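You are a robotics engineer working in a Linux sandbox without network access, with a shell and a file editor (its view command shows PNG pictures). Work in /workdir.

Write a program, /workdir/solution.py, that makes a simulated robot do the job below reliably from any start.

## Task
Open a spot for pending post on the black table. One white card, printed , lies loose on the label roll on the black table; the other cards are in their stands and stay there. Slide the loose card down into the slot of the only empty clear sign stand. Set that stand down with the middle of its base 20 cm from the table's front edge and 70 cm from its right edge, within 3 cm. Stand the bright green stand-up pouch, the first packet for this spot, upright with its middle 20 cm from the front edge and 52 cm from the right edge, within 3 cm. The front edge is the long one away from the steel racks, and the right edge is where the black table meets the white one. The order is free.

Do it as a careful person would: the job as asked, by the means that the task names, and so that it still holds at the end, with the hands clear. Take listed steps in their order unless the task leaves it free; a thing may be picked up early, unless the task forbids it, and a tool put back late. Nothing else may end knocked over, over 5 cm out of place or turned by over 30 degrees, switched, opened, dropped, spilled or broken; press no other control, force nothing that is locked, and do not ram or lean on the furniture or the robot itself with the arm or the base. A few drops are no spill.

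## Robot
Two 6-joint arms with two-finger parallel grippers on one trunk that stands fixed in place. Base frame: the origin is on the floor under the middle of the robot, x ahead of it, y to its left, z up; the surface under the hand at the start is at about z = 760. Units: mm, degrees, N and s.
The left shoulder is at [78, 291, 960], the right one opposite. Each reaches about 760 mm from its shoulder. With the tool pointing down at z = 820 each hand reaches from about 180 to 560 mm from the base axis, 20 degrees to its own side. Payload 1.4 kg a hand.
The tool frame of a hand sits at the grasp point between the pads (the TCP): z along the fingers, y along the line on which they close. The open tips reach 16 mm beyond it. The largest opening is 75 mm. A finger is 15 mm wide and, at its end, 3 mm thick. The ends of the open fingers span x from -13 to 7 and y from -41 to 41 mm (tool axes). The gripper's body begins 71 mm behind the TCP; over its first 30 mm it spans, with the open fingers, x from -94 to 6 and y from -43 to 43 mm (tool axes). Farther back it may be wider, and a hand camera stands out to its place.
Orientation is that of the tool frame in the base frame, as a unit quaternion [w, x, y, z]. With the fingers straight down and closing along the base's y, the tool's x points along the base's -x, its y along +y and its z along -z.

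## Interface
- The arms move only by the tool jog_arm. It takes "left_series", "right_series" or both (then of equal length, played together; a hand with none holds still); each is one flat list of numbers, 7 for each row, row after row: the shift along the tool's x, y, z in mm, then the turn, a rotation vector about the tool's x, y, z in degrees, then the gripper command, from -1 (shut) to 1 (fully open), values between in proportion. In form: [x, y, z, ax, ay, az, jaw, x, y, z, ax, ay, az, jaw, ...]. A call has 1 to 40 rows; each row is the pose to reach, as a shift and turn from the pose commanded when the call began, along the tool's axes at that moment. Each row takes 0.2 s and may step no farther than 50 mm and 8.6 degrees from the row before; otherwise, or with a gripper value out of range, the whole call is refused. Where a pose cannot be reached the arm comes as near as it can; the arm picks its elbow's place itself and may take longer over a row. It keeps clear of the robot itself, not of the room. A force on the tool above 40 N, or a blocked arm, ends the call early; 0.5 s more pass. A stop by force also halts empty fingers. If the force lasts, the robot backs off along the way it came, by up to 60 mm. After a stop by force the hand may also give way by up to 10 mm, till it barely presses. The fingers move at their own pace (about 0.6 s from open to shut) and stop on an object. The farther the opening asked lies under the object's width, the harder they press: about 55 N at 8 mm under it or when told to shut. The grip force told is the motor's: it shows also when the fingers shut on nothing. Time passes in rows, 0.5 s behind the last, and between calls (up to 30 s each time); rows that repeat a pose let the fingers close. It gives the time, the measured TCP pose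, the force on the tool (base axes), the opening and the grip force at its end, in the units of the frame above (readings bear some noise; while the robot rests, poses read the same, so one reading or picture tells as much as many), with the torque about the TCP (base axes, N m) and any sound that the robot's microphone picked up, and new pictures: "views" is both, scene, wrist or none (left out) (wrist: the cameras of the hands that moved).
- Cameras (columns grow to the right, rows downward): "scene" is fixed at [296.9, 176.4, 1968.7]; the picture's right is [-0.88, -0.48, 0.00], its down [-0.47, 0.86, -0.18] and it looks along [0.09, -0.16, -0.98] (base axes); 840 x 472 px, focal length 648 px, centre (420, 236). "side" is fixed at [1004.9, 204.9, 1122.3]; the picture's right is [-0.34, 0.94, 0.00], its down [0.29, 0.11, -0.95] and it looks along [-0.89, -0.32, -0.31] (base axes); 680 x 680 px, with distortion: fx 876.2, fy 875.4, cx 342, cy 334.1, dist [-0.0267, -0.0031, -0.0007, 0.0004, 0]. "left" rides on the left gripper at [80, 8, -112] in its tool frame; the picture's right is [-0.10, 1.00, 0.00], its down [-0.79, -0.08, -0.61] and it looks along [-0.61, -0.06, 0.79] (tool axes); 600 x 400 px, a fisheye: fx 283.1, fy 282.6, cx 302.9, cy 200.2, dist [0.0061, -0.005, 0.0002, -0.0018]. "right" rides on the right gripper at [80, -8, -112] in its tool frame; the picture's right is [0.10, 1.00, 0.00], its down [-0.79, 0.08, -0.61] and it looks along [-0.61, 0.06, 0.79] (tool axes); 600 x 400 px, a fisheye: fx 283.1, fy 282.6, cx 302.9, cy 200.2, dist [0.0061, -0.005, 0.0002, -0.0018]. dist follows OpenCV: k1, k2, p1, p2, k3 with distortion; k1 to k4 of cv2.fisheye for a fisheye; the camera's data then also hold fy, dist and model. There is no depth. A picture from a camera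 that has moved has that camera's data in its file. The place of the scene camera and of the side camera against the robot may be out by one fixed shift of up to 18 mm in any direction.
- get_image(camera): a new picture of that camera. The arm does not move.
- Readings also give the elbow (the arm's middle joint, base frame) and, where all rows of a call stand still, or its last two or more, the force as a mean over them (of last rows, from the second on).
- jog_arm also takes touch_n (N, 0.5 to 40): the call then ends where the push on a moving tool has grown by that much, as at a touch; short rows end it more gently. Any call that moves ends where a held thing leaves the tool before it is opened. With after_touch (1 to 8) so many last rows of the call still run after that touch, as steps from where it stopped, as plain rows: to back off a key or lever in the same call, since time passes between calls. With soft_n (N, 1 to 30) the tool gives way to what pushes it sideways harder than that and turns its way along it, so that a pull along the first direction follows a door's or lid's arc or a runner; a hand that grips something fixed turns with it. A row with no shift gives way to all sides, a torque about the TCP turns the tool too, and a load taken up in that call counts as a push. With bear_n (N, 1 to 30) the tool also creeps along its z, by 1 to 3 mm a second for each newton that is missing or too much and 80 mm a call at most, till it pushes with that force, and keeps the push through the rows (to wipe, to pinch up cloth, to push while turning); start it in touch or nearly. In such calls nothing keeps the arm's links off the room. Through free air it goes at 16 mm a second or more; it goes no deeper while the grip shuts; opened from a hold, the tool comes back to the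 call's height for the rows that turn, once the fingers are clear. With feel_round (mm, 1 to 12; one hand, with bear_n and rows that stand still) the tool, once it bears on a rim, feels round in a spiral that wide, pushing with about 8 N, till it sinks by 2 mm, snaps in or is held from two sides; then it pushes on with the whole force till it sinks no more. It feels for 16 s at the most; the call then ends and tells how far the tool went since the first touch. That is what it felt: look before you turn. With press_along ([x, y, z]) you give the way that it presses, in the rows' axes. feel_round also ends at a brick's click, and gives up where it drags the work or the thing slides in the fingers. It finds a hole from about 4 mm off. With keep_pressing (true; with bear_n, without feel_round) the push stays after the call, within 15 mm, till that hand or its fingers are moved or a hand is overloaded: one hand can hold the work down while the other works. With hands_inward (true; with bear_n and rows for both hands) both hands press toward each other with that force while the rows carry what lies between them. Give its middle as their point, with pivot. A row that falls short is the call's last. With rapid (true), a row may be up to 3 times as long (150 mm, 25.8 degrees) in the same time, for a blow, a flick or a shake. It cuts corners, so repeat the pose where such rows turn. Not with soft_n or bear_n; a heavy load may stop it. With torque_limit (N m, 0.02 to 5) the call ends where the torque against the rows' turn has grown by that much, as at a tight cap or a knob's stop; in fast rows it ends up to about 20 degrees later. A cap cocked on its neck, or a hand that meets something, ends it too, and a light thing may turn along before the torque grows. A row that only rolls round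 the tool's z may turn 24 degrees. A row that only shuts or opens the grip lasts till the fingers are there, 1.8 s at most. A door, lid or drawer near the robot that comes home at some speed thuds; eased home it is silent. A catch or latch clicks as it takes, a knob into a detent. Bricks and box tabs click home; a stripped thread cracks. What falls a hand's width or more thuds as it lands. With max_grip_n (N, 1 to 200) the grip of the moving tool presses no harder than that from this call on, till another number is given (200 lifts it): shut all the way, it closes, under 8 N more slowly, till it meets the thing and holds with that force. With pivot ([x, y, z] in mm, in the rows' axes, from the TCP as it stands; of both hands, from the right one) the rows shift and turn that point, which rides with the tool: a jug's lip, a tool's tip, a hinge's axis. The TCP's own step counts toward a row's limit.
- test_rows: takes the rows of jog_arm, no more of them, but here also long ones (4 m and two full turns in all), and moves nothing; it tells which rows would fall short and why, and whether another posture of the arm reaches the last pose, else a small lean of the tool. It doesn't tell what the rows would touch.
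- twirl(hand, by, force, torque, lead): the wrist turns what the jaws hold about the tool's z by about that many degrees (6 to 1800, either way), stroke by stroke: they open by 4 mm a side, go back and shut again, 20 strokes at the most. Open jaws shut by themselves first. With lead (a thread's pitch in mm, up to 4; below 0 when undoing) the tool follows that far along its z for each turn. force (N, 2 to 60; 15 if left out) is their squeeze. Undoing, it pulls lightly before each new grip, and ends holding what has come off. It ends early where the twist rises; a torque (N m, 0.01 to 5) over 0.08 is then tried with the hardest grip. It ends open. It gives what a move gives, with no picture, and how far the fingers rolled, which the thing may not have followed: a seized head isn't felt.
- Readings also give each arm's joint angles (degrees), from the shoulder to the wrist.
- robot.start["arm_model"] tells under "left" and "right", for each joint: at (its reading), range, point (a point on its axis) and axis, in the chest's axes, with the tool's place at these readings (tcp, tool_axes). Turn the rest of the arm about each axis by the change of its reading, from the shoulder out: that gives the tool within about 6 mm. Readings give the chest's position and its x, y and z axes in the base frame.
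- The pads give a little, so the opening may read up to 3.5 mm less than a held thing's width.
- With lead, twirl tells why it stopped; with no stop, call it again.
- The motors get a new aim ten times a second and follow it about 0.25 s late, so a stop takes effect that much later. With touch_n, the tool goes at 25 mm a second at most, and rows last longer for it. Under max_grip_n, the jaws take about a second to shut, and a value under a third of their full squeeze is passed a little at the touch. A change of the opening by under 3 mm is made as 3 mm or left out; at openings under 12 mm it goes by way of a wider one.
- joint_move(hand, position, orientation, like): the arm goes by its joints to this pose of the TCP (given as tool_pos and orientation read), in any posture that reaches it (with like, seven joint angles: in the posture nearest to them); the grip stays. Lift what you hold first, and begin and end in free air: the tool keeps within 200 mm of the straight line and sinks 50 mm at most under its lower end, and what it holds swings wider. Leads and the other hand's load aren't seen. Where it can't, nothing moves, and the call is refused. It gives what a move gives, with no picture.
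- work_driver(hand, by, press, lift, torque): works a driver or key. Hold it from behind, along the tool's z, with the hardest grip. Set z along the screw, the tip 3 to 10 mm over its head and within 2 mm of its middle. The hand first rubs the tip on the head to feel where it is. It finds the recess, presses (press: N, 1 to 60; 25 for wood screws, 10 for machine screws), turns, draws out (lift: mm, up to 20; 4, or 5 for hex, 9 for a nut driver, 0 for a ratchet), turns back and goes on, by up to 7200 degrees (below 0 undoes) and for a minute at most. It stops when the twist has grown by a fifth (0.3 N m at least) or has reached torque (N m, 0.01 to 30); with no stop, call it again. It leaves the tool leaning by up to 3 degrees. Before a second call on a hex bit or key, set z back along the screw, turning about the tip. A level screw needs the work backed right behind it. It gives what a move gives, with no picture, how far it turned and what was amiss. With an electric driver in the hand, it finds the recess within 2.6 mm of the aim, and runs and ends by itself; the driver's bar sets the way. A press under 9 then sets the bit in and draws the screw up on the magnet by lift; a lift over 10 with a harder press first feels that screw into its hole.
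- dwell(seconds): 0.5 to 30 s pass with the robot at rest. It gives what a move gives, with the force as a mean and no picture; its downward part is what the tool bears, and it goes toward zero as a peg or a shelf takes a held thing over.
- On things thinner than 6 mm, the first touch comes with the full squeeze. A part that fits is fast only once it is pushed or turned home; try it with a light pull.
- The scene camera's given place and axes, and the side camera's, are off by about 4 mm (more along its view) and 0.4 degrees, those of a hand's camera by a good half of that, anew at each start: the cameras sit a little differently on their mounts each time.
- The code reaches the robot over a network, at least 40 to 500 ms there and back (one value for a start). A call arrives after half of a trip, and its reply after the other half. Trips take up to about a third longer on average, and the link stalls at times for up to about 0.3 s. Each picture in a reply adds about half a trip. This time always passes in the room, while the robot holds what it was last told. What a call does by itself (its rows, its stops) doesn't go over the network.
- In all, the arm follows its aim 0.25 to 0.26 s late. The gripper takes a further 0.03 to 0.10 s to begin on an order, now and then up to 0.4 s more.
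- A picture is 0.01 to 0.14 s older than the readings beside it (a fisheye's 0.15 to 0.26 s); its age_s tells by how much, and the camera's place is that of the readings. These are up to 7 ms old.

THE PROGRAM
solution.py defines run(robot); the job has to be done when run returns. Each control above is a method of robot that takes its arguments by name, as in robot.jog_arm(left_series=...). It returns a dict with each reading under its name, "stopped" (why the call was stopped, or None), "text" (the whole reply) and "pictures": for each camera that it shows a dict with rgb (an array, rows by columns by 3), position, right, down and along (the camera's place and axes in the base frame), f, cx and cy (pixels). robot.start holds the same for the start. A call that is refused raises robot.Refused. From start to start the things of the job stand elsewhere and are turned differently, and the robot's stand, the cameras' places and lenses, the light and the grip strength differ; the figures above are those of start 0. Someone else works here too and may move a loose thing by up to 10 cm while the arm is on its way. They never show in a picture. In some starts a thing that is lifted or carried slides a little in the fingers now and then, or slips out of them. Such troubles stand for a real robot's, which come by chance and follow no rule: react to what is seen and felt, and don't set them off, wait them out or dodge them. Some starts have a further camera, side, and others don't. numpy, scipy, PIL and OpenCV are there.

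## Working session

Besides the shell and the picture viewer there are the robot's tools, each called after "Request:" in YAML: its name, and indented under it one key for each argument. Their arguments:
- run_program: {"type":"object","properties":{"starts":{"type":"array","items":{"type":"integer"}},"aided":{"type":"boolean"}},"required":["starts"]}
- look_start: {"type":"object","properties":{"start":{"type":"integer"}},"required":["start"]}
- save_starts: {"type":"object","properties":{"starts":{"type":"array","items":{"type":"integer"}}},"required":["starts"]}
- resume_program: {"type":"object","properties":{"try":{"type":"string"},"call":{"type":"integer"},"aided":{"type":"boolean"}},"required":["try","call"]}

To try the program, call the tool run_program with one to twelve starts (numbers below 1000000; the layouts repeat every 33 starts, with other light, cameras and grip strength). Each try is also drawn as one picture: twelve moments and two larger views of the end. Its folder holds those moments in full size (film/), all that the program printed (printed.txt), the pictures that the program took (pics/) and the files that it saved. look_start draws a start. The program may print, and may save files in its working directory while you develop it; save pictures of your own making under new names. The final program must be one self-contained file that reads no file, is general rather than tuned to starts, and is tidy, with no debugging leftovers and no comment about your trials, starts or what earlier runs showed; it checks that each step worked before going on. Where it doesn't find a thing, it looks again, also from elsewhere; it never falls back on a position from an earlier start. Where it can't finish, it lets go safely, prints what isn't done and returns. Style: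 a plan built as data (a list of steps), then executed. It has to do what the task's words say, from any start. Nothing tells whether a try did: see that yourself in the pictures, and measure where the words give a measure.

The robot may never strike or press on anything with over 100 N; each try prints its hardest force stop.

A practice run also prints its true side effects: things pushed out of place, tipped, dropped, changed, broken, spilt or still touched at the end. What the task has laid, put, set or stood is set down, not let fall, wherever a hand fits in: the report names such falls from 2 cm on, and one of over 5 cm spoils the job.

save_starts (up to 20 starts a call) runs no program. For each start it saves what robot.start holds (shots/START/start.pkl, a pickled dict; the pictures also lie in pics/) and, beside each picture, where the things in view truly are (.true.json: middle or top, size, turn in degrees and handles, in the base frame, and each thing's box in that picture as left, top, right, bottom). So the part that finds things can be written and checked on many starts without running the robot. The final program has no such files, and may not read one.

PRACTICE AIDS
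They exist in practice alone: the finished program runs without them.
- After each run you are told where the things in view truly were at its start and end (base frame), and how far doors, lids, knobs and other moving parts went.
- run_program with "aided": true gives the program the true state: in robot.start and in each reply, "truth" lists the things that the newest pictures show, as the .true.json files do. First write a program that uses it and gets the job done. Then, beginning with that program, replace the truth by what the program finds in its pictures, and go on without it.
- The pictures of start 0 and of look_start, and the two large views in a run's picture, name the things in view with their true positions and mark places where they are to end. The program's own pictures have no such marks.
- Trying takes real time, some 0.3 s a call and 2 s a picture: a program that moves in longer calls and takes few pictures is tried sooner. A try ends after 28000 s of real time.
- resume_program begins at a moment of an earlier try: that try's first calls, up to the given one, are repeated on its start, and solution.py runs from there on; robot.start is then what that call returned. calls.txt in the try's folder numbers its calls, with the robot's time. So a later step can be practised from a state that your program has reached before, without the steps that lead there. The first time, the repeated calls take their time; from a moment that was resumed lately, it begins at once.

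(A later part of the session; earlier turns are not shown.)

```bash
cd /workdir/dev && cat p1_geo.py p2_vis.py
```

```text
"""Open a spot for pending post: place the sign stand and the pouch, and slide the card into the stand.

Lengths are in mm and angles in degrees; poses are 4 x 4 matrices. One Kalman filter holds the poses of
the things together with the errors of the arms and cameras, and is fed by fitting outlines to pictures.
"""
import copy
import itertools
from collections import namedtuple

import cv2
import numpy as np
from scipy.optimize import least_squares
from scipy.spatial.transform import Rotation


class Failed(Exception):
    """A step did not work out."""


# ---------------------------------------------------------------- geometry

def rot(vector):
    return cv2.Rodrigues(np.radians(np.asarray(vector, float)))[0]


def rotvec(matrix):
    return np.degrees(Rotation.from_matrix(matrix[:3, :3]).as_rotvec())


def pose(place=(0, 0, 0), axes=None):
    frame = np.eye(4)
    frame[:3, 3] = place
    if axes is not None:
        frame[:3, :3] = axes
    return frame


def twist(values):
    """The pose made of a shift (first three values) and a rotation vector (last three)."""
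    return pose(values[:3], rot(values[3:]))


def turn(x=0, y=0, z=0):
    return pose(axes=rot([x, y, z]))


def inv(frame):
    return pose(-frame[:3, :3].T @ frame[:3, 3], frame[:3, :3].T)


def between(start, end):
    """The twist that leads from one pose to another, in the axes of the first."""
    step = inv(start) @ end
    return np.r_[step[:3, 3], rotvec(step)]


def apply(frame, points):
    return np.asarray(points, float) @ frame[:3, :3].T + frame[:3, 3]


def norm(vectors):
    return np.linalg.norm(vectors, axis=-1)


def unit(vectors):
    vectors = np.asarray(vectors, float)
    return vectors / (norm(vectors)[..., None] + 1e-12)


def orthonormal(columns):
    return Rotation.from_matrix(np.column_stack(columns)).as_matrix()


def heading(frame):
    return float(np.degrees(np.arctan2(frame[1, 0], frame[0, 0])))


def tilt(frame):
    return float(np.degrees(np.arccos(np.clip(frame[2, 2], -1, 1))))


def corners(xs, ys, zs):
    return np.array(list(itertools.product(xs, ys, zs)), float)


def up(distance):
    return pose([0, 0, distance])


def back(distance):
    return pose([0, 0, -distance])


def on_table(x, y, yaw, height=0.0):
    return pose([x, y, TABLE_Z + height], rot([0, 0, yaw]))


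# ---------------------------------------------------------------- the job and the sizes of its things

TABLE_Z, TABLE_THICKNESS, TABLE_GAP = 760.0, 18.0, 10.0
GOALS = {'stand': (200.0, 700.0), 'pouch': (200.0, 520.0)}  # from the front and the right edge
REACH = 720.0

# Card: origin in its middle, x from its top edge to its bottom edge, z out of the printed face.
CARD_HEIGHT, CARD_WIDTH, CARD_THICKNESS = 68.0, 90.0, 1.0
ROLL_RADIUS, ROLL_HEIGHT = 36.0, 67.0

# Pouch: origin in the middle of its foot, x along its seam.
POUCH_LENGTH, POUCH_WIDTH, POUCH_HEIGHT = 100.0, 53.0, 140.0

# Stand: origin under the middle of its base, x toward the foot of the leaning panel.
# MOUTH lies on the panel's face at its top edge, x down the slot, z out of the face.
STAND_LENGTH, STAND_WIDTH, STAND_HEIGHT = 176.0, 104.0, 52.0
MOUTH = pose([44.3, 0, 50.9]) @ turn(y=52) @ pose([0, 0, 1.5])
SLOT_DEPTH, SLOT_HALF_WIDTH, SLOT_GAP, LIP_HALF_SPAN = 57.8, 46.5, 2.4, 41.7

# The hand cameras in the tool frame: place, then the picture's right, down and view direction.
MOUNTS = {
    hand: pose([80, 8 * side, -112], orthonormal([[-0.099 * side, 0.995, 0], [-0.790, -0.079 * side, -0.608],
                                                  [-0.605, -0.060 * side, 0.794]]))
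    for hand, side in (('left', 1), ('right', -1))}


# ---------------------------------------------------------------- pictures

def sample(image, pixels):
    """Bilinear values of an image at any array of pixels; zero outside."""
    flat = pixels.reshape(-1, 2).astype(np.float32)
    grid = np.pad(flat, ((0, -len(flat) % 1000), (0, 0))).reshape(-1, 1000, 2)
    values = cv2.remap(image, grid, None, cv2.INTER_LINEAR)
    return values.reshape(-1)[:len(flat)].reshape(pixels.shape[:-1])


def blur(image, sigma):
    return cv2.GaussianBlur(image, (0, 0), sigma)


def morph(image, operation, size):
    return cv2.morphologyEx(image, operation, cv2.getStructuringElement(cv2.MORPH_ELLIPSE, (size, size)))


def ramp(values, low, high):
    return np.clip((values - low) / (high - low), 0, 1)


class View:
    """One picture with its lens and the channels in which the things stand out."""

    def __init__(self, camera, data, gap=None):
        self.camera = camera
        self.focal = np.array([data['f'], data.get('fy', data['f'])])
        self.centre = np.array([data['cx'], data['cy']])
        self.model, self.dist = data.get('model'), data.get('dist')
        self.rgb, self.index = data['rgb'], max(DEBUG.snaps, default=0)  #D
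        red, green, blue = np.asarray(data['rgb'], np.float32).transpose(2, 0, 1)
        self.grey = (red + green + blue) / 3 + 20
        self.light = np.log(self.grey)
        self.white = np.minimum(np.minimum(red, green), blue) + 20
        self.blue = blur((blue - red) / self.grey, 0.8)
        self.green = blur((green - np.maximum(red, blue)) / (green + 20), 0.7) * ramp(green, 25, 45)
        self.lines = ramp(morph(blur(self.light, 0.9), cv2.MORPH_TOPHAT, 5 if gap is None else 11), 0.03, 0.12)
        self.clear = self._clear_of_gripper(gap)

    def project(self, points):
        """Pixels of points given in the camera's frame."""
        if self.model == 'fisheye':
            radius = np.hypot(points[..., 0], points[..., 1]) + 1e-9
            angle = np.arctan2(radius, points[..., 2])
            flat = points[..., :2] * (angle * self._stretch(np.minimum(angle, 1.5)) / radius)[..., None]
        else:
            flat = points[..., :2] / np.maximum(points[..., 2:], 1)
            flat = flat * self._stretch(np.minimum(norm(flat), 1.2))[..., None]
        return flat * self.focal + self.centre

    def rays(self, pixels):
        """Directions of pixels in the camera's frame."""
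        flat = (np.asarray(pixels, float) - self.centre) / self.focal
        seen = radius = norm(flat)
        for _ in range(5):
            radius = seen / self._stretch(radius)
        angle = radius if self.model == 'fisheye' else np.arctan(radius)
        return np.concatenate([unit(flat) * np.sin(angle)[..., None], np.cos(angle)[..., None]], -1)

    def _stretch(self, radius):
        if self.dist is None:
            return np.ones_like(radius)
        terms = self.dist if self.model == 'fisheye' else [self.dist[i] for i in (0, 1, 4)]
        return np.polyval([*terms[::-1], 1], radius * radius)

    def _clear_of_gripper(self, gap):
        """A mask of the pixels that show the room, not the camera's own hand or the picture's rim."""
        mask = np.zeros(self.grey.shape, np.uint8)
        mask[1:-1, 1:-1] = 1
        if gap is not None:
            rows, columns = np.indices(mask.shape)
            mask[norm((np.dstack([columns, rows]) - self.centre) / self.focal) > 1.06] = 0
            finger = np.array([[3, 0, 16], [3, 3, 16], [-8, 0, 16], [6, 0, -68], [6, 22, -68], [6, 22, -40],
                               [-94, 0, -62], [-94, 22, -68]]) + [0, gap / 2, 0]
            for solid in (finger, finger * [1, -1, 1], corners((-94, 6), (-48, 48), (-105, -68))):
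                self._blank(mask, apply(inv(MOUNTS[self.camera]), solid))
        return morph(mask, cv2.MORPH_ERODE, 11).astype(np.float32)

    def _blank(self, mask, solid):
        chords = np.linspace(solid[:, None], solid[None], 6).reshape(-1, 3)
        chords = chords[chords[:, 2] > 1]
        if len(chords):
            cv2.fillConvexPoly(mask, cv2.convexHull(self.project(chords).round().astype(np.int32)), 0)

    def without(self, solids):
        """The same picture, less what convex solids cover. They are given as points in the camera's frame."""
        mask = np.ones_like(self.clear)
        for solid in solids:
            self._blank(mask, solid)
        view = copy.copy(self)
        view.clear = self.clear * morph(mask, cv2.MORPH_ERODE, 5)
        return view


def at_height(view, camera, pixels, height):
    """The points at a height over the table that the given pixels show."""
    rays = view.rays(pixels) @ camera[:3, :3].T
    return camera[:3, 3] + rays * ((TABLE_Z + height - camera[2, 3]) / np.minimum(rays[..., 2:], -1e-3))


def from_above(view, camera, channel, xs, ys):
    """A channel redrawn as a map of the table's plane; rows follow xs and columns ys."""
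    grid = corners(xs, ys, [TABLE_Z]).reshape(len(xs), len(ys), 3)
    return sample(channel, view.project(apply(inv(camera), grid)))


def blobs(view, camera, mask, height, least, most):
    """Middles of the patches in a mask that are within reach and whose area in mm2 lies in a range."""
    _, _, stats, middles = cv2.connectedComponentsWithStats(morph(mask.astype(np.uint8), cv2.MORPH_OPEN, 3))
    places = at_height(view, camera, middles[1:], height)
    areas = stats[1:, cv2.CC_STAT_AREA] * (norm(places - camera[:3, 3]) / view.focal[0]) ** 2
    return places[(areas > least) & (areas < most) & (norm(places[:, :2]) < REACH)]


# ---------------------------------------------------------------- what the things look like

class Shape:
    """The outline of a thing. Its edges run so that the thing lies on the side their normals point to."""
    spacing = 5.0   # mm between samples of an edge
    noise = 0.8     # px of error in one sample
    rough = 0.0     # mm by which the real edge may stray from the model
    swell = 0.4     # px by which blur may move all edges outward
    enough = 0.55   # share of the outline that has to be found

    @property
    def opaque(self):
        """The convex parts that hide what lies behind them."""
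        return [self.solid]

    def edges(self, eye):
        """Pairs of end points, as seen from a point in the thing's frame: the hull of a convex solid."""
        ahead = unit(self.solid.mean(0) - eye)
        across = unit(np.cross(ahead, [0.21, 0.37, 0.9]))
        rays = self.solid - eye
        flat = np.column_stack([rays @ across, rays @ np.cross(ahead, across)]) / np.maximum(rays @ ahead, 1)[:, None]
        ring = self.solid[cv2.convexHull((1000 * flat).astype(np.float32), returnPoints=False)[:, 0]]
        return list(zip(ring, np.roll(ring, -1, 0)))

    def outline(self, relative):
        """Sample points of the outline and their directions."""
        points, directions = [], []
        for start, end in np.array(self.edges(inv(relative)[:3, 3]), float):
            count = int(norm(end - start) / self.spacing)
            points.append(np.linspace(start, end, count + 2)[1:-1])
            directions.append(np.tile(unit(end - start), (count, 1)))
        return np.vstack(points), np.vstack(directions)

    def channels(self, view, points):
        """(picture that is higher inside the thing, least step across the edge, samples it serves)."""
        raise NotImplementedError

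    def evidence(self, view, points, pixels, normals, scale):
        """How much each pixel looks like lying within some pixels of the outline, from 0 to 1."""
        votes = np.zeros(pixels.shape[:-1])
        for image, least, which in self.channels(view, points):
            image, spot, step = blur(image, 0.5 * scale), pixels[..., which, :], 1.5 * scale * normals[which]
            seen = sample(view.clear, spot + step) * sample(view.clear, spot - step)
            votes[..., which] = seen * ramp(sample(image, spot + step) - sample(image, spot - step), 0, 3 * least)
        return votes

    def measure(self, view, points, pixels, normals, reach, px_per_mm):
        """For each sample, how far along its normal the edge lies; NaN where there is none."""
        shifts = np.full(len(points), np.nan)
        for image, least, which in self.channels(view, points):
            if not which.any():
                continue
            offsets, values = profiles(image, pixels[which], normals[which], reach + 2)
            rise = values[:, 16:] - values[:, :-16]
            steep = (values[:, 11:-5] - values[:, 5:-11]) * (1 - 0.4 * (offsets[8:-8] / reach) ** 2)
            shifts[which] = [
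                offsets[at] + crossing(self.linear(row[at:at + 17])) if gain[at] > least else np.nan
                for row, gain, at in zip(values, rise, steep.argmax(1))]
        return shifts

    @staticmethod
    def linear(values):
        """Undoes the channel's scale, so that an edge lies half way up its step."""
        return values

    def plausible(self, view, relative):
        return True


def profiles(image, pixels, normals, reach):
    """Values across edges in quarter pixels, averaged a little along them."""
    offsets = np.arange(-4 * reach, 4 * reach + 1) / 4
    across = pixels[:, None] + offsets[:, None] * normals[:, None]
    along = normals[:, None, ::-1] * [1, -1]
    return offsets, np.mean([sample(image, across + step * along) for step in (-1.5, -0.5, 0.5, 1.5)], 0)


def crossing(values):
    """Where a profile passes half way from its first value to its last, in pixels."""
    share = (values - values[0]) / (values[-1] - values[0])
    after = int(np.argmax(share > 0.5))
    return (after - (share[after] - 0.5) / (share[after] - share[after - 1])) / 4


class Stand(Shape):
    """Clear acrylic shows only by its bright rims: three of the base and the top of the panel."""
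    swell = 0.01
    opaque = [apply(MOUTH, corners((2.6, SLOT_DEPTH), (side * LIP_HALF_SPAN, side * STAND_WIDTH / 2), (0, 4.2)))
              for side in (1, -1)]

    def __init__(self, empty):
        self.empty = empty

    def edges(self, eye):
        back, side = 1.2 - STAND_LENGTH / 2, STAND_WIDTH / 2 - 1.2
        return [((back, side, 1.5), (70, side, 1.5)), ((back, -side, 1.5), (70, -side, 1.5)),
                ((back, -side, 1.5), (back, side, 1.5)), apply(MOUTH, [(0, -46, -1.5), (0, 46, -1.5)])]

    def evidence(self, view, points, pixels, normals, scale):
        lines = view.lines * view.clear
        return sample(blur(morph(lines, cv2.MORPH_DILATE, 2 * int(scale / 1.5) + 1), 0.7 * scale), pixels)

    def measure(self, view, points, pixels, normals, reach, px_per_mm):
        offsets, values = profiles(view.grey, pixels, normals, reach + 8)
        middle = np.arange(32, len(offsets) - 32)
        shifts = np.full(len(points), np.nan)
        for index, (row, flank) in enumerate(zip(values, np.minimum(6 * px_per_mm + 6, 30).astype(int))):
            ratio = row[middle] / np.maximum(np.maximum(row[middle - flank], row[middle + flank]), 1)
            peak = middle[ratio.argmax()]
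            if ratio.max() > 1.07:
                steps = np.arange(flank + 1)
                shifts[index] = offsets[peak] + (crossing(row[peak + steps]) - crossing(row[peak - steps])) / 2
        return shifts

    def plausible(self, view, relative):
        """Its base is bare, unlike a clear rack, and an empty panel is not much lighter than the table."""
        base = apply(relative, corners([*range(-76, 0, 2), *range(105, 135, 2)], range(-40, 41, 2), [0]))
        if sample(view.lines, view.project(base)).mean() > 0.12:
            return False
        panel = apply(relative @ MOUTH, corners(range(5, 55, 7), range(-35, 36, 10), [0]))
        around = apply(relative, corners(range(-80, 100, 20), (-70, 70), [0]))
        panel, around = (np.median(sample(view.white, view.project(points))) for points in (panel, around))
        return not self.empty or panel < 1.5 * around + 5

    def seeds(self, view, camera):
        """The best matches of the base's three rims in a map of the table."""
        xs, ys = np.arange(60, 820, 2.0), np.arange(-600, 600, 2.0)
        lines = blur(from_above(view, camera, view.lines * view.clear, xs, ys), 1.0)
        matches = []
        for yaw in range(-90, 91, 4):
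            stencil = np.zeros((121, 121), np.float32)
            for edge in self.edges(None)[:3]:
                ends = (apply(turn(z=yaw), edge)[:, 1::-1] / 2 + 60).round().astype(int)
                cv2.line(stencil, tuple(map(int, ends[0])), tuple(map(int, ends[1])), 1.0)
            match = cv2.filter2D(lines, -1, blur(stencil, 1.2) - blur(stencil, 5))
            for _ in range(3):
                _, score, _, (column, row) = cv2.minMaxLoc(match)
                matches.append((score, xs[row], ys[column], yaw))
                cv2.circle(match, (column, row), 40, 0.0, -1)
        best = []
        for _, x, y, yaw in sorted(matches, reverse=True):
            if np.hypot(x, y) < REACH and all(np.hypot(x - other[0], y - other[1]) > 40 for other in best):
                best.append((x, y, yaw))
        return [(on_table(*match), (5, 5, 0, 0, 0, 3)) for match in best[:5]]


class Card(Shape):
    solid = corners(*[(-size / 2, size / 2) for size in (CARD_HEIGHT, CARD_WIDTH, CARD_THICKNESS)])
    spacing = 3.0
    linear = staticmethod(np.exp)

    def channels(self, view, points):
        return [(np.log(view.white), 0.2, np.ones(len(points), bool))]

    def plausible(self, view, relative):
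        """It lies over the dark table, not on a coloured parcel, and its margins are blank."""
        margins = view.project(apply(relative, corners((-28, -22, 22, 28), range(-42, 43, 6), [0])))
        around = view.project(apply(relative, 1.25 * self.outline(relative)[0]))
        paper = sample(view.white, margins)
        return (np.mean(paper > 0.8 * np.percentile(paper, 80)) > 0.75
                and np.mean(np.abs(sample(view.blue, around) - 0.1) < 0.35) > 0.7)

    def seeds(self, view, camera):
        white = morph(view.white, cv2.MORPH_CLOSE, 5)
        places = []
        for level in (0.85, 0.7, 0.55):
            for place in blobs(view, camera, white > level * np.percentile(white, 99.7), ROLL_HEIGHT, 3000, 11000):
                if all(norm(place - other) > 20 for other in places):
                    places.append(place)
        return [(on_table(x, y, yaw, ROLL_HEIGHT + CARD_THICKNESS / 2), (7, 7, 0, 0, 0, 12))
                for x, y, _ in places for yaw in range(-72, 73, 36)]


class Roll(Shape):
    solid = np.vstack([apply(turn(z=angle), corners([ROLL_RADIUS], [0], (0, ROLL_HEIGHT)))
                       for angle in range(0, 360, 15)])
    spacing = 4.0
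    rough = 0.7
    enough = 0.3
    linear = staticmethod(np.exp)

    def channels(self, view, points):
        return [(np.log(view.white), 0.2, np.ones(len(points), bool))]


class Pouch(Shape):
    solid = np.vstack([corners((-49, 49), (-25, 25), [0]), corners((-49, 49), (-2, 2), [POUCH_HEIGHT])])
    rough = 4.0

    def channels(self, view, points):
        return [(ramp(view.green, 0.08, 0.22), 0.3, np.ones(len(points), bool))]

    def seeds(self, view, camera):
        return [(on_table(x, y, yaw), (10, 10, 0, 0, 0, 10))
                for x, y, _ in blobs(view, camera, view.green > 0.18, POUCH_HEIGHT * 0.4, 2500, 22000)
                for yaw in range(-90, 90, 30)]


class Table(Shape):
    """The black table: origin at its front right corner, where the white table begins; y along the front."""
    spacing = 10.0
    rough = 3.0
    swell = 0.01
    enough = 0.35

    def edges(self, eye):
        rim = -TABLE_THICKNESS if eye[0] < 0 else 0
        return [((0, 0, rim), (0, 900, rim)), ((0, -TABLE_GAP, 0), (220, -TABLE_GAP, 0)),
                ((0, -260, 0), (0, -TABLE_GAP, 0))]

    def channels(self, view, points):
        black = points[:, 1] > 0
        return [(view.blue, 0.04, black), (np.log(view.white), 0.35, ~black)]

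    def plausible(self, view, relative):
        """All along the joint, and well to the right of it, the white top is lighter than the black one."""
        tops = [view.project(apply(relative, corners(range(15, 110, 10), ys, [0])))
                for ys in (range(-200, -20, 15), [-20], [12], range(20, 300, 20))]
        white, near_white, *blacks = (sample(view.white, top)[sample(view.clear, top) > 0.99] for top in tops)
        if min(map(len, (white, near_white, *blacks))) < 4:
            return False
        level = 1.3 * max(map(np.median, blacks))
        return np.mean(white > level) > 0.6 and np.mean(near_white > level) > 0.8

    def seeds(self, view, camera):
        """Corners of white surfaces that open to the right and away from the robot."""
        xs, ys = np.arange(60, 620, 4.0), np.arange(-900, -100, 4.0)
        white, seen = (cv2.blur(from_above(view, camera, channel, xs, ys), (11, 11))
                       for channel in (np.log(view.white) * view.clear, view.clear))
        mean = np.where(seen > 0.7, white / np.maximum(seen, 0.7), np.nan)
        inside, left, front = (np.roll(mean, step, (0, 1)) for step in ((-6, 6), (-6, -6), (6, 6)))
        match = np.nan_to_num(np.minimum(inside - left, inside - front))
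        found = []
        for _ in range(3):
            column, row = cv2.minMaxLoc(match)[3]
            cv2.circle(match, (column, row), 15, 0.0, -1)
            found.append((on_table(xs[row], ys[column] + TABLE_GAP, 0), (8, 8, 0, 0, 0, 6)))
        return found


SHAPES = {'table': Table(), 'stand': Stand(empty=True), 'card': Card(), 'roll': Roll(), 'pouch': Pouch()}

Fit = namedtuple('Fit', 'shift cov score count')


def trace(view, relative, points, directions):
    """Pixels of outline samples, their normals, and which of them are in clear view."""
    inside = apply(relative, points)
    pixels = view.project(inside)
    along = unit(view.project(apply(relative, points + directions)) - pixels)
    return pixels, along[:, ::-1] * [-1, 1], (sample(view.clear, pixels) > 0.99) & (inside[:, 2] > 20)


def spread_in_pixels(view, relative, points, root):
    """How far outline samples move in the picture for each column of a covariance's root."""
    here = view.project(apply(relative, points))
    moved = [view.project(apply(relative @ twist(0.1 * column), points)) for column in root.T]
    return np.stack([10 * (there - here) for there in moved], -1)


def search_outline(view, shape, relative, root):
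    """Coarse to fine random search for the outline; returns the best twist in units of the root."""
    points, directions = shape.outline(relative)
    stride = len(points) // 70 + 1
    points, directions = points[::stride], directions[::stride]
    _, normals, seen = trace(view, relative, points, directions)
    if seen.sum() < 4:
        return np.zeros(6)
    motion = spread_in_pixels(view, relative, points[seen], root).reshape(-1, 6)
    gains, modes = np.linalg.eigh(motion.T @ motion / seen.sum())
    gains = np.sqrt(np.maximum(gains, 1e-9))
    random = np.random.default_rng(0)
    tries = np.vstack([np.zeros(6), 1.2 * random.normal(size=(int(np.clip(150 * gains.max(), 300, 3000)), 6))])
    for scale in [s for s in (6, 4, 2.5) if s < gains.max()] + [1.5, 1]:
        twists = tries @ root.T
        turned = Rotation.from_rotvec(twists[:, 3:], degrees=True).as_matrix()
        pixels = view.project(apply(relative, points @ turned.transpose(0, 2, 1) + twists[:, None, :3]))
        scores = shape.evidence(view, points, pixels, normals, scale).mean(1) - 0.003 * (tries ** 2).sum(1)
        best = tries[np.argsort(-scores)[:20]]
        steps = random.normal(size=(400, 6)) * np.minimum(0.7 * scale / gains, 0.5) @ modes.T
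        tries = np.vstack([best, np.repeat(best, 20, 0) + steps])
    return best[0]


def fit_outline(view, shape, relative, cov):
    """Fits a shape to a picture, given its expected pose in the camera and the covariance of that pose."""
    root = np.linalg.cholesky(cov)
    state = np.r_[search_outline(view, shape, relative, root), 0]
    for reach in (5, 3, 2, 2):
        placed = relative @ twist(root @ state[:6])
        points, directions = shape.outline(placed)
        pixels, normals, seen = trace(view, placed, points, directions)
        if seen.sum() < 8:
            return Fit(np.zeros(6), cov, 0.0, 0)
        points, pixels, normals = points[seen], pixels[seen], normals[seen]
        px_per_mm = view.focal[0] / norm(apply(placed, points))
        noise = np.hypot(shape.noise, shape.rough * px_per_mm)
        shifts = shape.measure(view, points, pixels, normals, reach + int(np.median(noise)), px_per_mm)
        found = np.isfinite(shifts)
        motion = np.einsum('ni,nik->nk', normals, spread_in_pixels(view, placed, points, root))
        slope = np.column_stack([motion, np.full(len(points), -shape.swell)])[found] / noise[found, None]
        target = shifts[found] / noise[found] + slope[:, :6] @ state[:6]
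        for width in (reach / 2, 0.7, 0.7, 0.7):
            weights = 1 / (1 + ((target - slope @ state) / width) ** 2) ** 2
            information = np.eye(7) + slope.T @ (weights[:, None] * slope)
            state = np.linalg.solve(information, slope.T @ (weights * target))
    count = int((np.abs(target - slope @ state) < 0.9).sum())
    score = count / max(seen.sum(), 0.4 * len(seen)) if norm(state) < 5.5 else 0.0
    view.last = (pixels, normals, shifts, found, np.abs(target - slope @ state) < 0.9, state)  #D
    return Fit(root @ state[:6], root @ np.linalg.inv(information)[:6, :6] @ root.T, score, count)




def lip_cover(view, card, depth):
    """By how many mm the stand's dark lips hide each side of a card that is this deep in the slot."""
    def rows(xs, ys):
        return sample(view.white, view.project(apply(card, corners(xs, ys, [0])))).reshape(len(xs), len(ys))

    rim = CARD_HEIGHT / 2 - depth
    paper = np.percentile(rows(range(-30, 31, 2), range(-36, 37, 2)), 75)
    covers = []
    for side in (1, -1):
        outside, inside = (
            np.percentile(ramp(rows(xs, side * np.arange(36, 49, 0.25)), 0.55 * paper, 0.85 * paper).sum(1) / 4, 75)
            for xs in (np.linspace(max(rim - 14, 2 - CARD_HEIGHT / 2), rim - 3, 12),
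                       np.linspace(rim + 6, CARD_HEIGHT / 2 - 3, 30)))
        covers.append(outside - inside)
    return covers
```

```bash
cd /workdir/dev && cat p3_belief.py p4_arm.py
```

```text
# ---------------------------------------------------------------- the arms' kinematics

JOINTS = [0, 1, 3, 4, 5, 6]  # the readings that belong to real joints


class Chain:
    """Forward and inverse kinematics of one arm."""

    def __init__(self, start, hand):
        model = start['arm_model'][hand]
        self.at, self.points = np.array(model['at'])[JOINTS], np.array(model['point'])[JOINTS]
        self.axes = unit(np.array(model['axis'])[JOINTS])
        self.low, self.high = (np.array(model['range'], float)[JOINTS] + [2.5, -2.5]).T
        self.low[2] = 12.0  # short of a stretched elbow
        self.tool = pose(model['tcp'], orthonormal(model['tool_axes']))
        self.chest = pose(start['chest position'], orthonormal(start['chest axes']))

    def links(self, angles):
        """The tool's pose, and a point and the axis of each joint."""
        frame, points, axes = self.chest, [], []
        for point, axis, change in zip(self.points, self.axes, angles - self.at):
            points.append(apply(frame, point))
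            axes.append(frame[:3, :3] @ axis)
            turned = rot(axis * change)
            frame = frame @ pose(point - turned @ point, turned)
        return frame @ self.tool, np.array(points), np.array(axes)

    def forward(self, angles):
        return self.links(angles)[0]

    def inverse(self, goal, angles, offset=0.0):
        """Motor angles that reach a pose when the links stand off by an offset, or None."""
        for _ in range(50):
            tool, points, axes = self.links(angles + offset)
            error = np.r_[goal[:3, 3] - tool[:3, 3], 200 * np.radians(rotvec(goal @ inv(tool)))]
            if norm(error) < 0.03:
                return angles
            slope = np.vstack([np.cross(axes, tool[:3, 3] - points).T, 200 * axes.T])
            step = np.degrees(np.linalg.solve(slope.T @ slope + 25 * np.eye(6), slope.T @ error))
            before, angles = angles, np.clip(angles + step * min(1, 20 / np.abs(step).max()), self.low, self.high)
            if np.abs(angles - before).max() < 1e-4:
                break
        return None

    def balls(self, angles, gap):
        """Middles and radii of balls that cover the hand, its camera and the forearm."""
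        tool, joints, _ = self.links(angles)
        finger = np.array([[1, 2, 9, 5], [0, 4, -10, 7], [-16, 4, -10, 7], [-2, 8, -35, 10], [-36, 6, -35, 10],
                           [-6, 11, -60, 13], [-44, 11, -60, 13], [-82, 11, -60, 13]]) + [0, gap / 2, 0, 0]
        body = [[x, y, -82, 16] for x in (-8, -44, -80) for y in (-30, 0, 30)]
        rest = [[-44, 0, -120, 33], [-44, 0, -165, 33], [15, 0, -115, 14], [45, 0, -115, 14], [88, 0, -120, 26]]
        hand = np.vstack([finger, finger * [1, -1, 1, 1], body, rest])
        links = np.vstack([joints[4] + 25 * unit(joints[4] - joints[5]), np.linspace(joints[3], joints[2], 6)])
        return np.vstack([apply(tool, hand[:, :3]), links]), np.r_[hand[:, 3], np.full(len(links), 37.0)]


# ---------------------------------------------------------------- what the robot believes

OFFSET_SIGMA = (0.9, 1.3, 0.9, 2.0, 1.6, 3.0)     # between the motors' readings and the links
PLAY_SIGMA = (0.1, 0.15, 0.15, 0.25, 0.25, 0.25)  # the part of that which changes with each move
SLIDES = {'stand': (2, 2, 2, 2, 1, 2), 'pouch': (4, 3, 3, 2, 3, 2), 'card': (2, 2, 0, 0, 0, 3)}  # in the fingers


class Belief:
    """A Kalman filter over blocks of six values: poses of cameras and things, and errors of joints."""

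    def __init__(self, start):
        self.chains = {hand: Chain(start, hand) for hand in MOUNTS}
        self.angles = {hand: np.array(start[hand + '_joint angles'])[JOINTS] for hand in MOUNTS}
        self.gaps = {hand: start[hand + '_finger_gap'] for hand in MOUNTS}
        self.shapes = dict(SHAPES)
        self.values, self.holder, self.cov = {}, {}, np.zeros((0, 0))
        scene = start['pictures']['scene']
        axes = orthonormal([scene['right'], scene['down'], scene['along']])
        self.reset('scene', pose(scene['position'], axes), (9, 9, 10, 0.4, 0.4, 0.4))
        for hand, mount in MOUNTS.items():
            self.reset(hand + ' mount', mount, (1.2, 1.2, 1.2, 0.25, 0.25, 0.25))
            self.reset(hand + ' offset', np.zeros(6), OFFSET_SIGMA)
            self.reset(hand + ' play', np.zeros(6), PLAY_SIGMA)

    def _block(self, name):
        first = 6 * list(self.values).index(name)
        return slice(first, first + 6)

    def reset(self, name, value, sigma, holder=None):
        """Starts a block anew. The pose of a thing with a holder is kept in that hand's tool frame."""
        if name not in self.values:
            self.cov = np.pad(self.cov, (0, 6))
        self.values[name], self.holder[name] = value, holder
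        block = self._block(name)
        self.cov[block, :] = self.cov[:, block] = 0
        self.loosen(name, sigma)

    def loosen(self, name, sigma):
        block = self._block(name)
        self.cov[block, block] += np.diag(np.square(sigma, dtype=float) + 1e-4)

    def snapshot(self):
        return dict(self.values), dict(self.holder), self.cov.copy()

    def restore(self, snapshot):
        self.values, self.holder, self.cov = dict(snapshot[0]), dict(snapshot[1]), snapshot[2].copy()

    def moved(self, hand, angles):
        """Takes in new motor angles; the farther a joint went, the less is left of its former play."""
        kept = np.exp(-np.abs(angles - self.angles[hand]) / 0.5)
        self.angles[hand] = angles
        block = self._block(hand + ' play')
        self.values[hand + ' play'] = self.values[hand + ' play'] * kept
        self.cov[block, :] *= kept[:, None]
        self.cov[:, block] *= kept
        self.loosen(hand + ' play', np.sqrt(1 - kept ** 2) * PLAY_SIGMA)

    def offset(self, hand):
        return self.values[hand + ' offset'] + self.values[hand + ' play']

    def tool(self, hand):
        return self.chains[hand].forward(self.angles[hand] + self.offset(hand))

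    def camera(self, name):
        return self.tool(name) @ self.values[name + ' mount'] if name in MOUNTS else self.values[name]

    def balls(self, hand):
        return self.chains[hand].balls(self.angles[hand] + self.offset(hand), self.gaps[hand])

    def __contains__(self, thing):
        return thing in self.values

    def __getitem__(self, thing):
        holder = self.holder[thing]
        return self.tool(holder) @ self.values[thing] if holder else self.values[thing]

    def _nudged(self, name, step):
        value = self.values[name]
        return value @ twist(step) if value.ndim == 2 else value + step

    def _expect(self, camera, thing):
        """A thing's pose in a camera, and its slope against the whole state."""
        relative = inv(self.camera(camera)) @ self[thing]
        slope = np.zeros((6, len(self.cov)))
        for name, value in list(self.values.items()):
            if name.split()[0] in (camera, thing, self.holder[thing]):
                for index, step in enumerate(0.01 * np.eye(6)):
                    self.values[name] = self._nudged(name, step)
                    changed = between(relative, inv(self.camera(camera)) @ self[thing])
                    slope[:, self._block(name).start + index] = changed / 0.01
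                    self.values[name] = value
        return relative, slope

    def _shift(self, change):
        for name in self.values:
            self.values[name] = self._nudged(name, change[self._block(name)])

    def _unhidden(self, view, thing):
        """A picture less the parts where arms or other things may hide this thing."""
        solids = [apply(self[other], solid) for other, shape in self.shapes.items()
                  if other in self and other not in (thing, 'table') for solid in shape.opaque]
        ball = unit(corners(*[(-1, 0, 1)] * 3))
        solids += [middle + radius * ball for hand in MOUNTS if hand != view.camera
                   for middle, radius in zip(*self.balls(hand))]
        to_camera = inv(self.camera(view.camera))
        distance = norm((to_camera @ self[thing])[:3, 3]) + (np.inf if thing == 'table' else 60)
        solids = [apply(to_camera, solid) for solid in solids]
        return view.without([solid for solid in solids if norm(solid.mean(0)) < distance])

    def observe(self, view, thing):
        """Looks for a thing where it is believed to be and learns from it. Returns the score, 0 if unseen."""
        shape, view = self.shapes[thing], self._unhidden(view, thing)
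        relative, slope = self._expect(view.camera, thing)
        prior = slope @ self.cov @ slope.T + 1e-4 * np.eye(6)
        fit = fit_outline(view, shape, relative, prior)
        DEBUG.fit(view, thing, fit)  #D
        if fit.score < shape.enough:
            return 0.0
        gain = self.cov @ slope.T @ np.linalg.inv(prior)
        seen = relative @ twist(fit.shift)
        for _ in range(3):
            self._shift(gain @ between(inv(self.camera(view.camera)) @ self[thing], seen))
        slope = self._expect(view.camera, thing)[1]
        prior = slope @ self.cov @ slope.T + 1e-4 * np.eye(6)
        gain = self.cov @ slope.T @ np.linalg.inv(prior)
        self.cov = self.cov - gain @ (prior - fit.cov) @ gain.T
        self.cov = (self.cov + self.cov.T) / 2
        return fit.score

    def find(self, view, thing):
        """Looks for a thing where it was, then near there, then all over a picture. Returns as observe does."""
        before = self.snapshot()
        top, best = 0.0, before
        for fresh in self._guesses(view, thing):
            score = self.observe(view, thing)
            if score > top + 0.07 and (not fresh or self.shapes[thing].plausible(
                    view, inv(self.camera(view.camera)) @ self[thing])):
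                top, best = score, self.snapshot()
            self.restore(before)
            if top > 0.88:
                break
        self.restore(best)
        return top

    def _guesses(self, view, thing):
        """Sets up one guess at a thing's pose after the other; yields whether it owes nothing to the last pose."""
        held = self.holder.get(thing)
        if thing in self:
            yield False
            for size in (1, 3):
                self.loosen(thing, size * np.array(SLIDES[thing] if held else (3, 3, 0, 0, 0, 2)))
                yield False
        if not held:
            for place, sigma in self.shapes[thing].seeds(view, self.camera(view.camera)):
                self._suppose(view.camera, thing, place, sigma)
                yield True

    def _suppose(self, camera, thing, place, sigma):
        """Starts a thing anew, its place and heading roughly known as that camera sees them."""
        self.reset(thing, place, (200, 200, 0, 0, 0, 45))
        free = np.flatnonzero(sigma)
        slope = self._expect(camera, thing)[1][free]
        spread = slope @ self.cov @ slope.T + np.diag(np.square(sigma)[free])
        self.cov = self.cov - self.cov @ slope.T @ np.linalg.solve(spread, slope @ self.cov)


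# ---------------------------------------------------------------- moving an arm

FULL_GAP = 75.0
BACKLASH = 0.15  # of the first joint, to either side


def read_pose(reply, hand):
    w, x, y, z = reply[hand + '_orientation']
    return pose(reply[hand + '_tool_pos'], Rotation.from_quat([x, y, z, w]).as_matrix())


class Arm:
    """Sends paths to one arm. Each joint is commanded ahead of its aim by the lag that friction gives it."""

    def __init__(self, robot, belief, hand):
        self.robot, self.belief, self.hand, self.chain = robot, belief, hand, belief.chains[hand]
        self.aim = belief.angles[hand]
        self.command = None
        self.asked_gap = self.gap
        self.sense, self.bias = np.zeros(6), np.zeros(6)
        self.band = np.array([0.27, 0.45, 0.35, 0.2, 0.25, 0.25])

    @property
    def angles(self):
        return self.belief.angles[self.hand]

    @property
    def gap(self):
        return self.belief.gaps[self.hand]

    @property
    def tool(self):
        return self.belief.tool(self.hand)

    def tool_at(self, angles):
        return self.chain.forward(angles + self.belief.offset(self.hand))

    def solve(self, goal, near=None):
        return self.chain.inverse(goal, self.aim if near is None else near, self.belief.offset(self.hand))

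    def straight(self, goals, step=20.0, start=None):
        """Joint angles along straight lines through tool poses, or None if they leave the arm's reach."""
        path = [self.aim if start is None else start]
        here = self.tool_at(path[0])
        for goal in goals:
            way = between(here, goal)
            count = int(max(norm(way[:3]) / step, norm(way[3:]) / min(5.0, step))) + 1
            for share in np.arange(1, count + 1) / count:
                path.append(self.solve(here @ twist(share * way), path[-1]))
                if path[-1] is None:
                    return None
            here = goal
        return path[1:]

    def swing(self, postures):
        """Joint angles along straight lines in joint space."""
        path = [self.aim]
        for posture in postures:
            probes = [self.chain.forward(angles) for angles in np.linspace(path[-1], posture, 9)]
            ways = np.array([between(a, b) for a, b in zip(probes, probes[1:])])
            rows = max(8 * norm(ways[:, :3]).max() / 32, 8 * norm(ways[:, 3:]).max() / 6,
                       np.abs(posture - path[-1]).max() / 9)
            path.extend(np.linspace(path[-1], posture, int(rows) + 2)[1:])
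        return path[1:]

    def line(self, *goals, step=20.0, **options):
        path = self.straight(goals, step)
        if path is None:
            raise Failed(f'the {self.hand} arm cannot reach that far')
        self.follow(path, **options)

    def follow(self, path, gap=None, **options):
        """Plays joint angles, one set a row."""
        if self.command is None:
            self._anchor()
        self.asked_gap = self.asked_gap if gap is None else gap
        for first in range(0, len(path), 40):
            before, sense, rows, base = self.angles, self.sense, [], inv(self.command)
            turning = self.aim
            for angles in path[first:first + 40]:
                change = angles - turning
                moving = (np.abs(change) > 0.04) | (change * sense > 0)
                sense, turning = np.where(moving, np.sign(change), sense), np.where(moving, angles, turning)
                command = self.chain.forward(angles + self.bias + self.band * sense)
                step = base @ command
                rows += [*step[:3, 3], *rotvec(step), 2 * self.asked_gap / FULL_GAP - 1]
            series = {self.hand + '_series': [round(float(value), 4) for value in rows]}
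            reply = self.robot.jog_arm(**series, **options)
            self.aim, self.command, self.sense = angles, command, sense
            self._read(reply)
            DEBUG.log('  ', self.hand[0], 't', reply['t'], 'n', len(rows) // 7, 'at', self.tool[:3, 3].round(1), 'err', (self.tool[:3, 3] - self.tool_at(self.aim)[:3, 3]).round(1), 'dq', self.angles - self.aim, 'F', reply[self.hand + '_contact_force'], 'gap', self.gap, reply[self.hand + '_grip_force'], reply['stopped'] or '', [l for l in reply['text'].split('\n') if 'sound' in l or 'short' in l] or '')  #D
            if reply['stopped'] or np.abs(self.aim - self.angles).max() > 3.5:
                self.aim, self.command = self.angles, None
                raise Failed(f'the {self.hand} arm stopped: {reply["stopped"] or "it fell short of its path"}')
            lag = np.clip(self.aim - self.angles, -0.4, 0.4) * (np.abs(self.angles - before) > 0.25)
            self.bias = np.clip(self.bias + 0.45 * lag, -0.9, 0.9)
            self.band = np.clip(self.band + 0.25 * lag * sense, 0.05, 0.9)

    def grip(self, gap, **options):
        """Opens or shuts the fingers and waits till they stand still."""
        self.asked_gap = gap
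        for _ in range(4):
            before = self.gap
            reply = self.robot.jog_arm(**{self.hand + '_series': [0.0] * 6 + [2 * gap / FULL_GAP - 1]}, **options)
            self._read(reply)
            DEBUG.log('   grip', self.hand[0], 't', reply['t'], self.tool[:3, 3].round(1), self.gap, reply[self.hand + '_grip_force'], reply['stopped'] or '')  #D
            if min(abs(self.gap - before), abs(self.gap - gap)) < 1.5:
                break

    def settle(self, goal, point=(0, 0, 0), within=0.8):
        """Trims the joints until a point of the tool frame rests where the goal pose has it."""
        for _ in range(4):
            if norm(apply(self.tool, point) - apply(goal, point)) < within:
                break
            target = self.solve(goal)
            if target is None:
                break
            self.aim = np.where(np.abs(target - self.angles) > 0.04, self.angles, target)
            self.follow(np.linspace(self.aim, target, 4)[1:])

    def _anchor(self):
        """Rows count from the pose last commanded, so make that pose known."""
        self.aim = np.clip(self.angles, self.chain.low, self.chain.high)
        command = self.chain.forward(self.aim)
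        x, y, z, w = Rotation.from_matrix(command[:3, :3]).as_quat().tolist()
        self._read(self.robot.joint_move(hand=self.hand, position=command[:3, 3].tolist(), orientation=[w, x, y, z]))
        self.command = command

    def _read(self, reply):
        """Joint angles from a reply, sharpened by its finer reading of the tool's place."""
        angles = np.array(reply[self.hand + '_joint angles'])[JOINTS]
        tool, points, axes = self.chain.links(angles)
        slope = np.cross(axes, tool[:3, 3] - points).T * np.radians(1)
        miss = reply[self.hand + '_tool_pos'] - tool[:3, 3]
        angles = angles + slope.T @ np.linalg.solve(slope @ slope.T + 5 * np.eye(3), miss)
        angles[0] = np.clip(self.aim[0], angles[0] - BACKLASH, angles[0] + BACKLASH) if abs(
            angles[0] - self.angles[0]) < BACKLASH else angles[0] - BACKLASH * self.sense[0]
        self.belief.gaps[self.hand] = reply[self.hand + '_finger_gap']
        self.belief.moved(self.hand, angles)


# ---------------------------------------------------------------- keeping clear of things

def box(xs, ys, zs):
    """A box as its middle and its half sizes."""
    limits = np.array([xs, ys, zs], float)
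    return limits.mean(1), np.ptp(limits, axis=1) / 2


BOXES = {
    'stand': [box((-88, 88), (-52, 52), (0, 4)), box((36, 88), (-52, 52), (0, 60))],
    'pouch': [box((-50, 50), (-half, half), (0, top)) for half, top in ((27, 45), (20, 90), (12, 140))],
    'roll': [box((-36, 36), (-18, 18), (0, 67)), box((-18, 18), (-36, 36), (0, 67)),
             box((-29, 29), (-29, 29), (0, 67))],
    'card': [box((-34, 34), (-45, 45), (-1, 1))],
}


def skin(thing):
    """Points all over a thing, in its own frame."""
    return np.vstack([middle + half * corners(*[np.linspace(-1, 1, int(size // 12) + 2) for size in half])
                      for middle, half in BOXES[thing]])


def distance_to(thing, place, points):
    """Distances of points from a thing; below zero inside it."""
    local = apply(inv(place), points)
    beyond = np.array([np.abs(local - middle) - half for middle, half in BOXES[thing]])
    return (norm(np.maximum(beyond, 0)) + np.minimum(beyond.max(-1), 0)).min(0)
```

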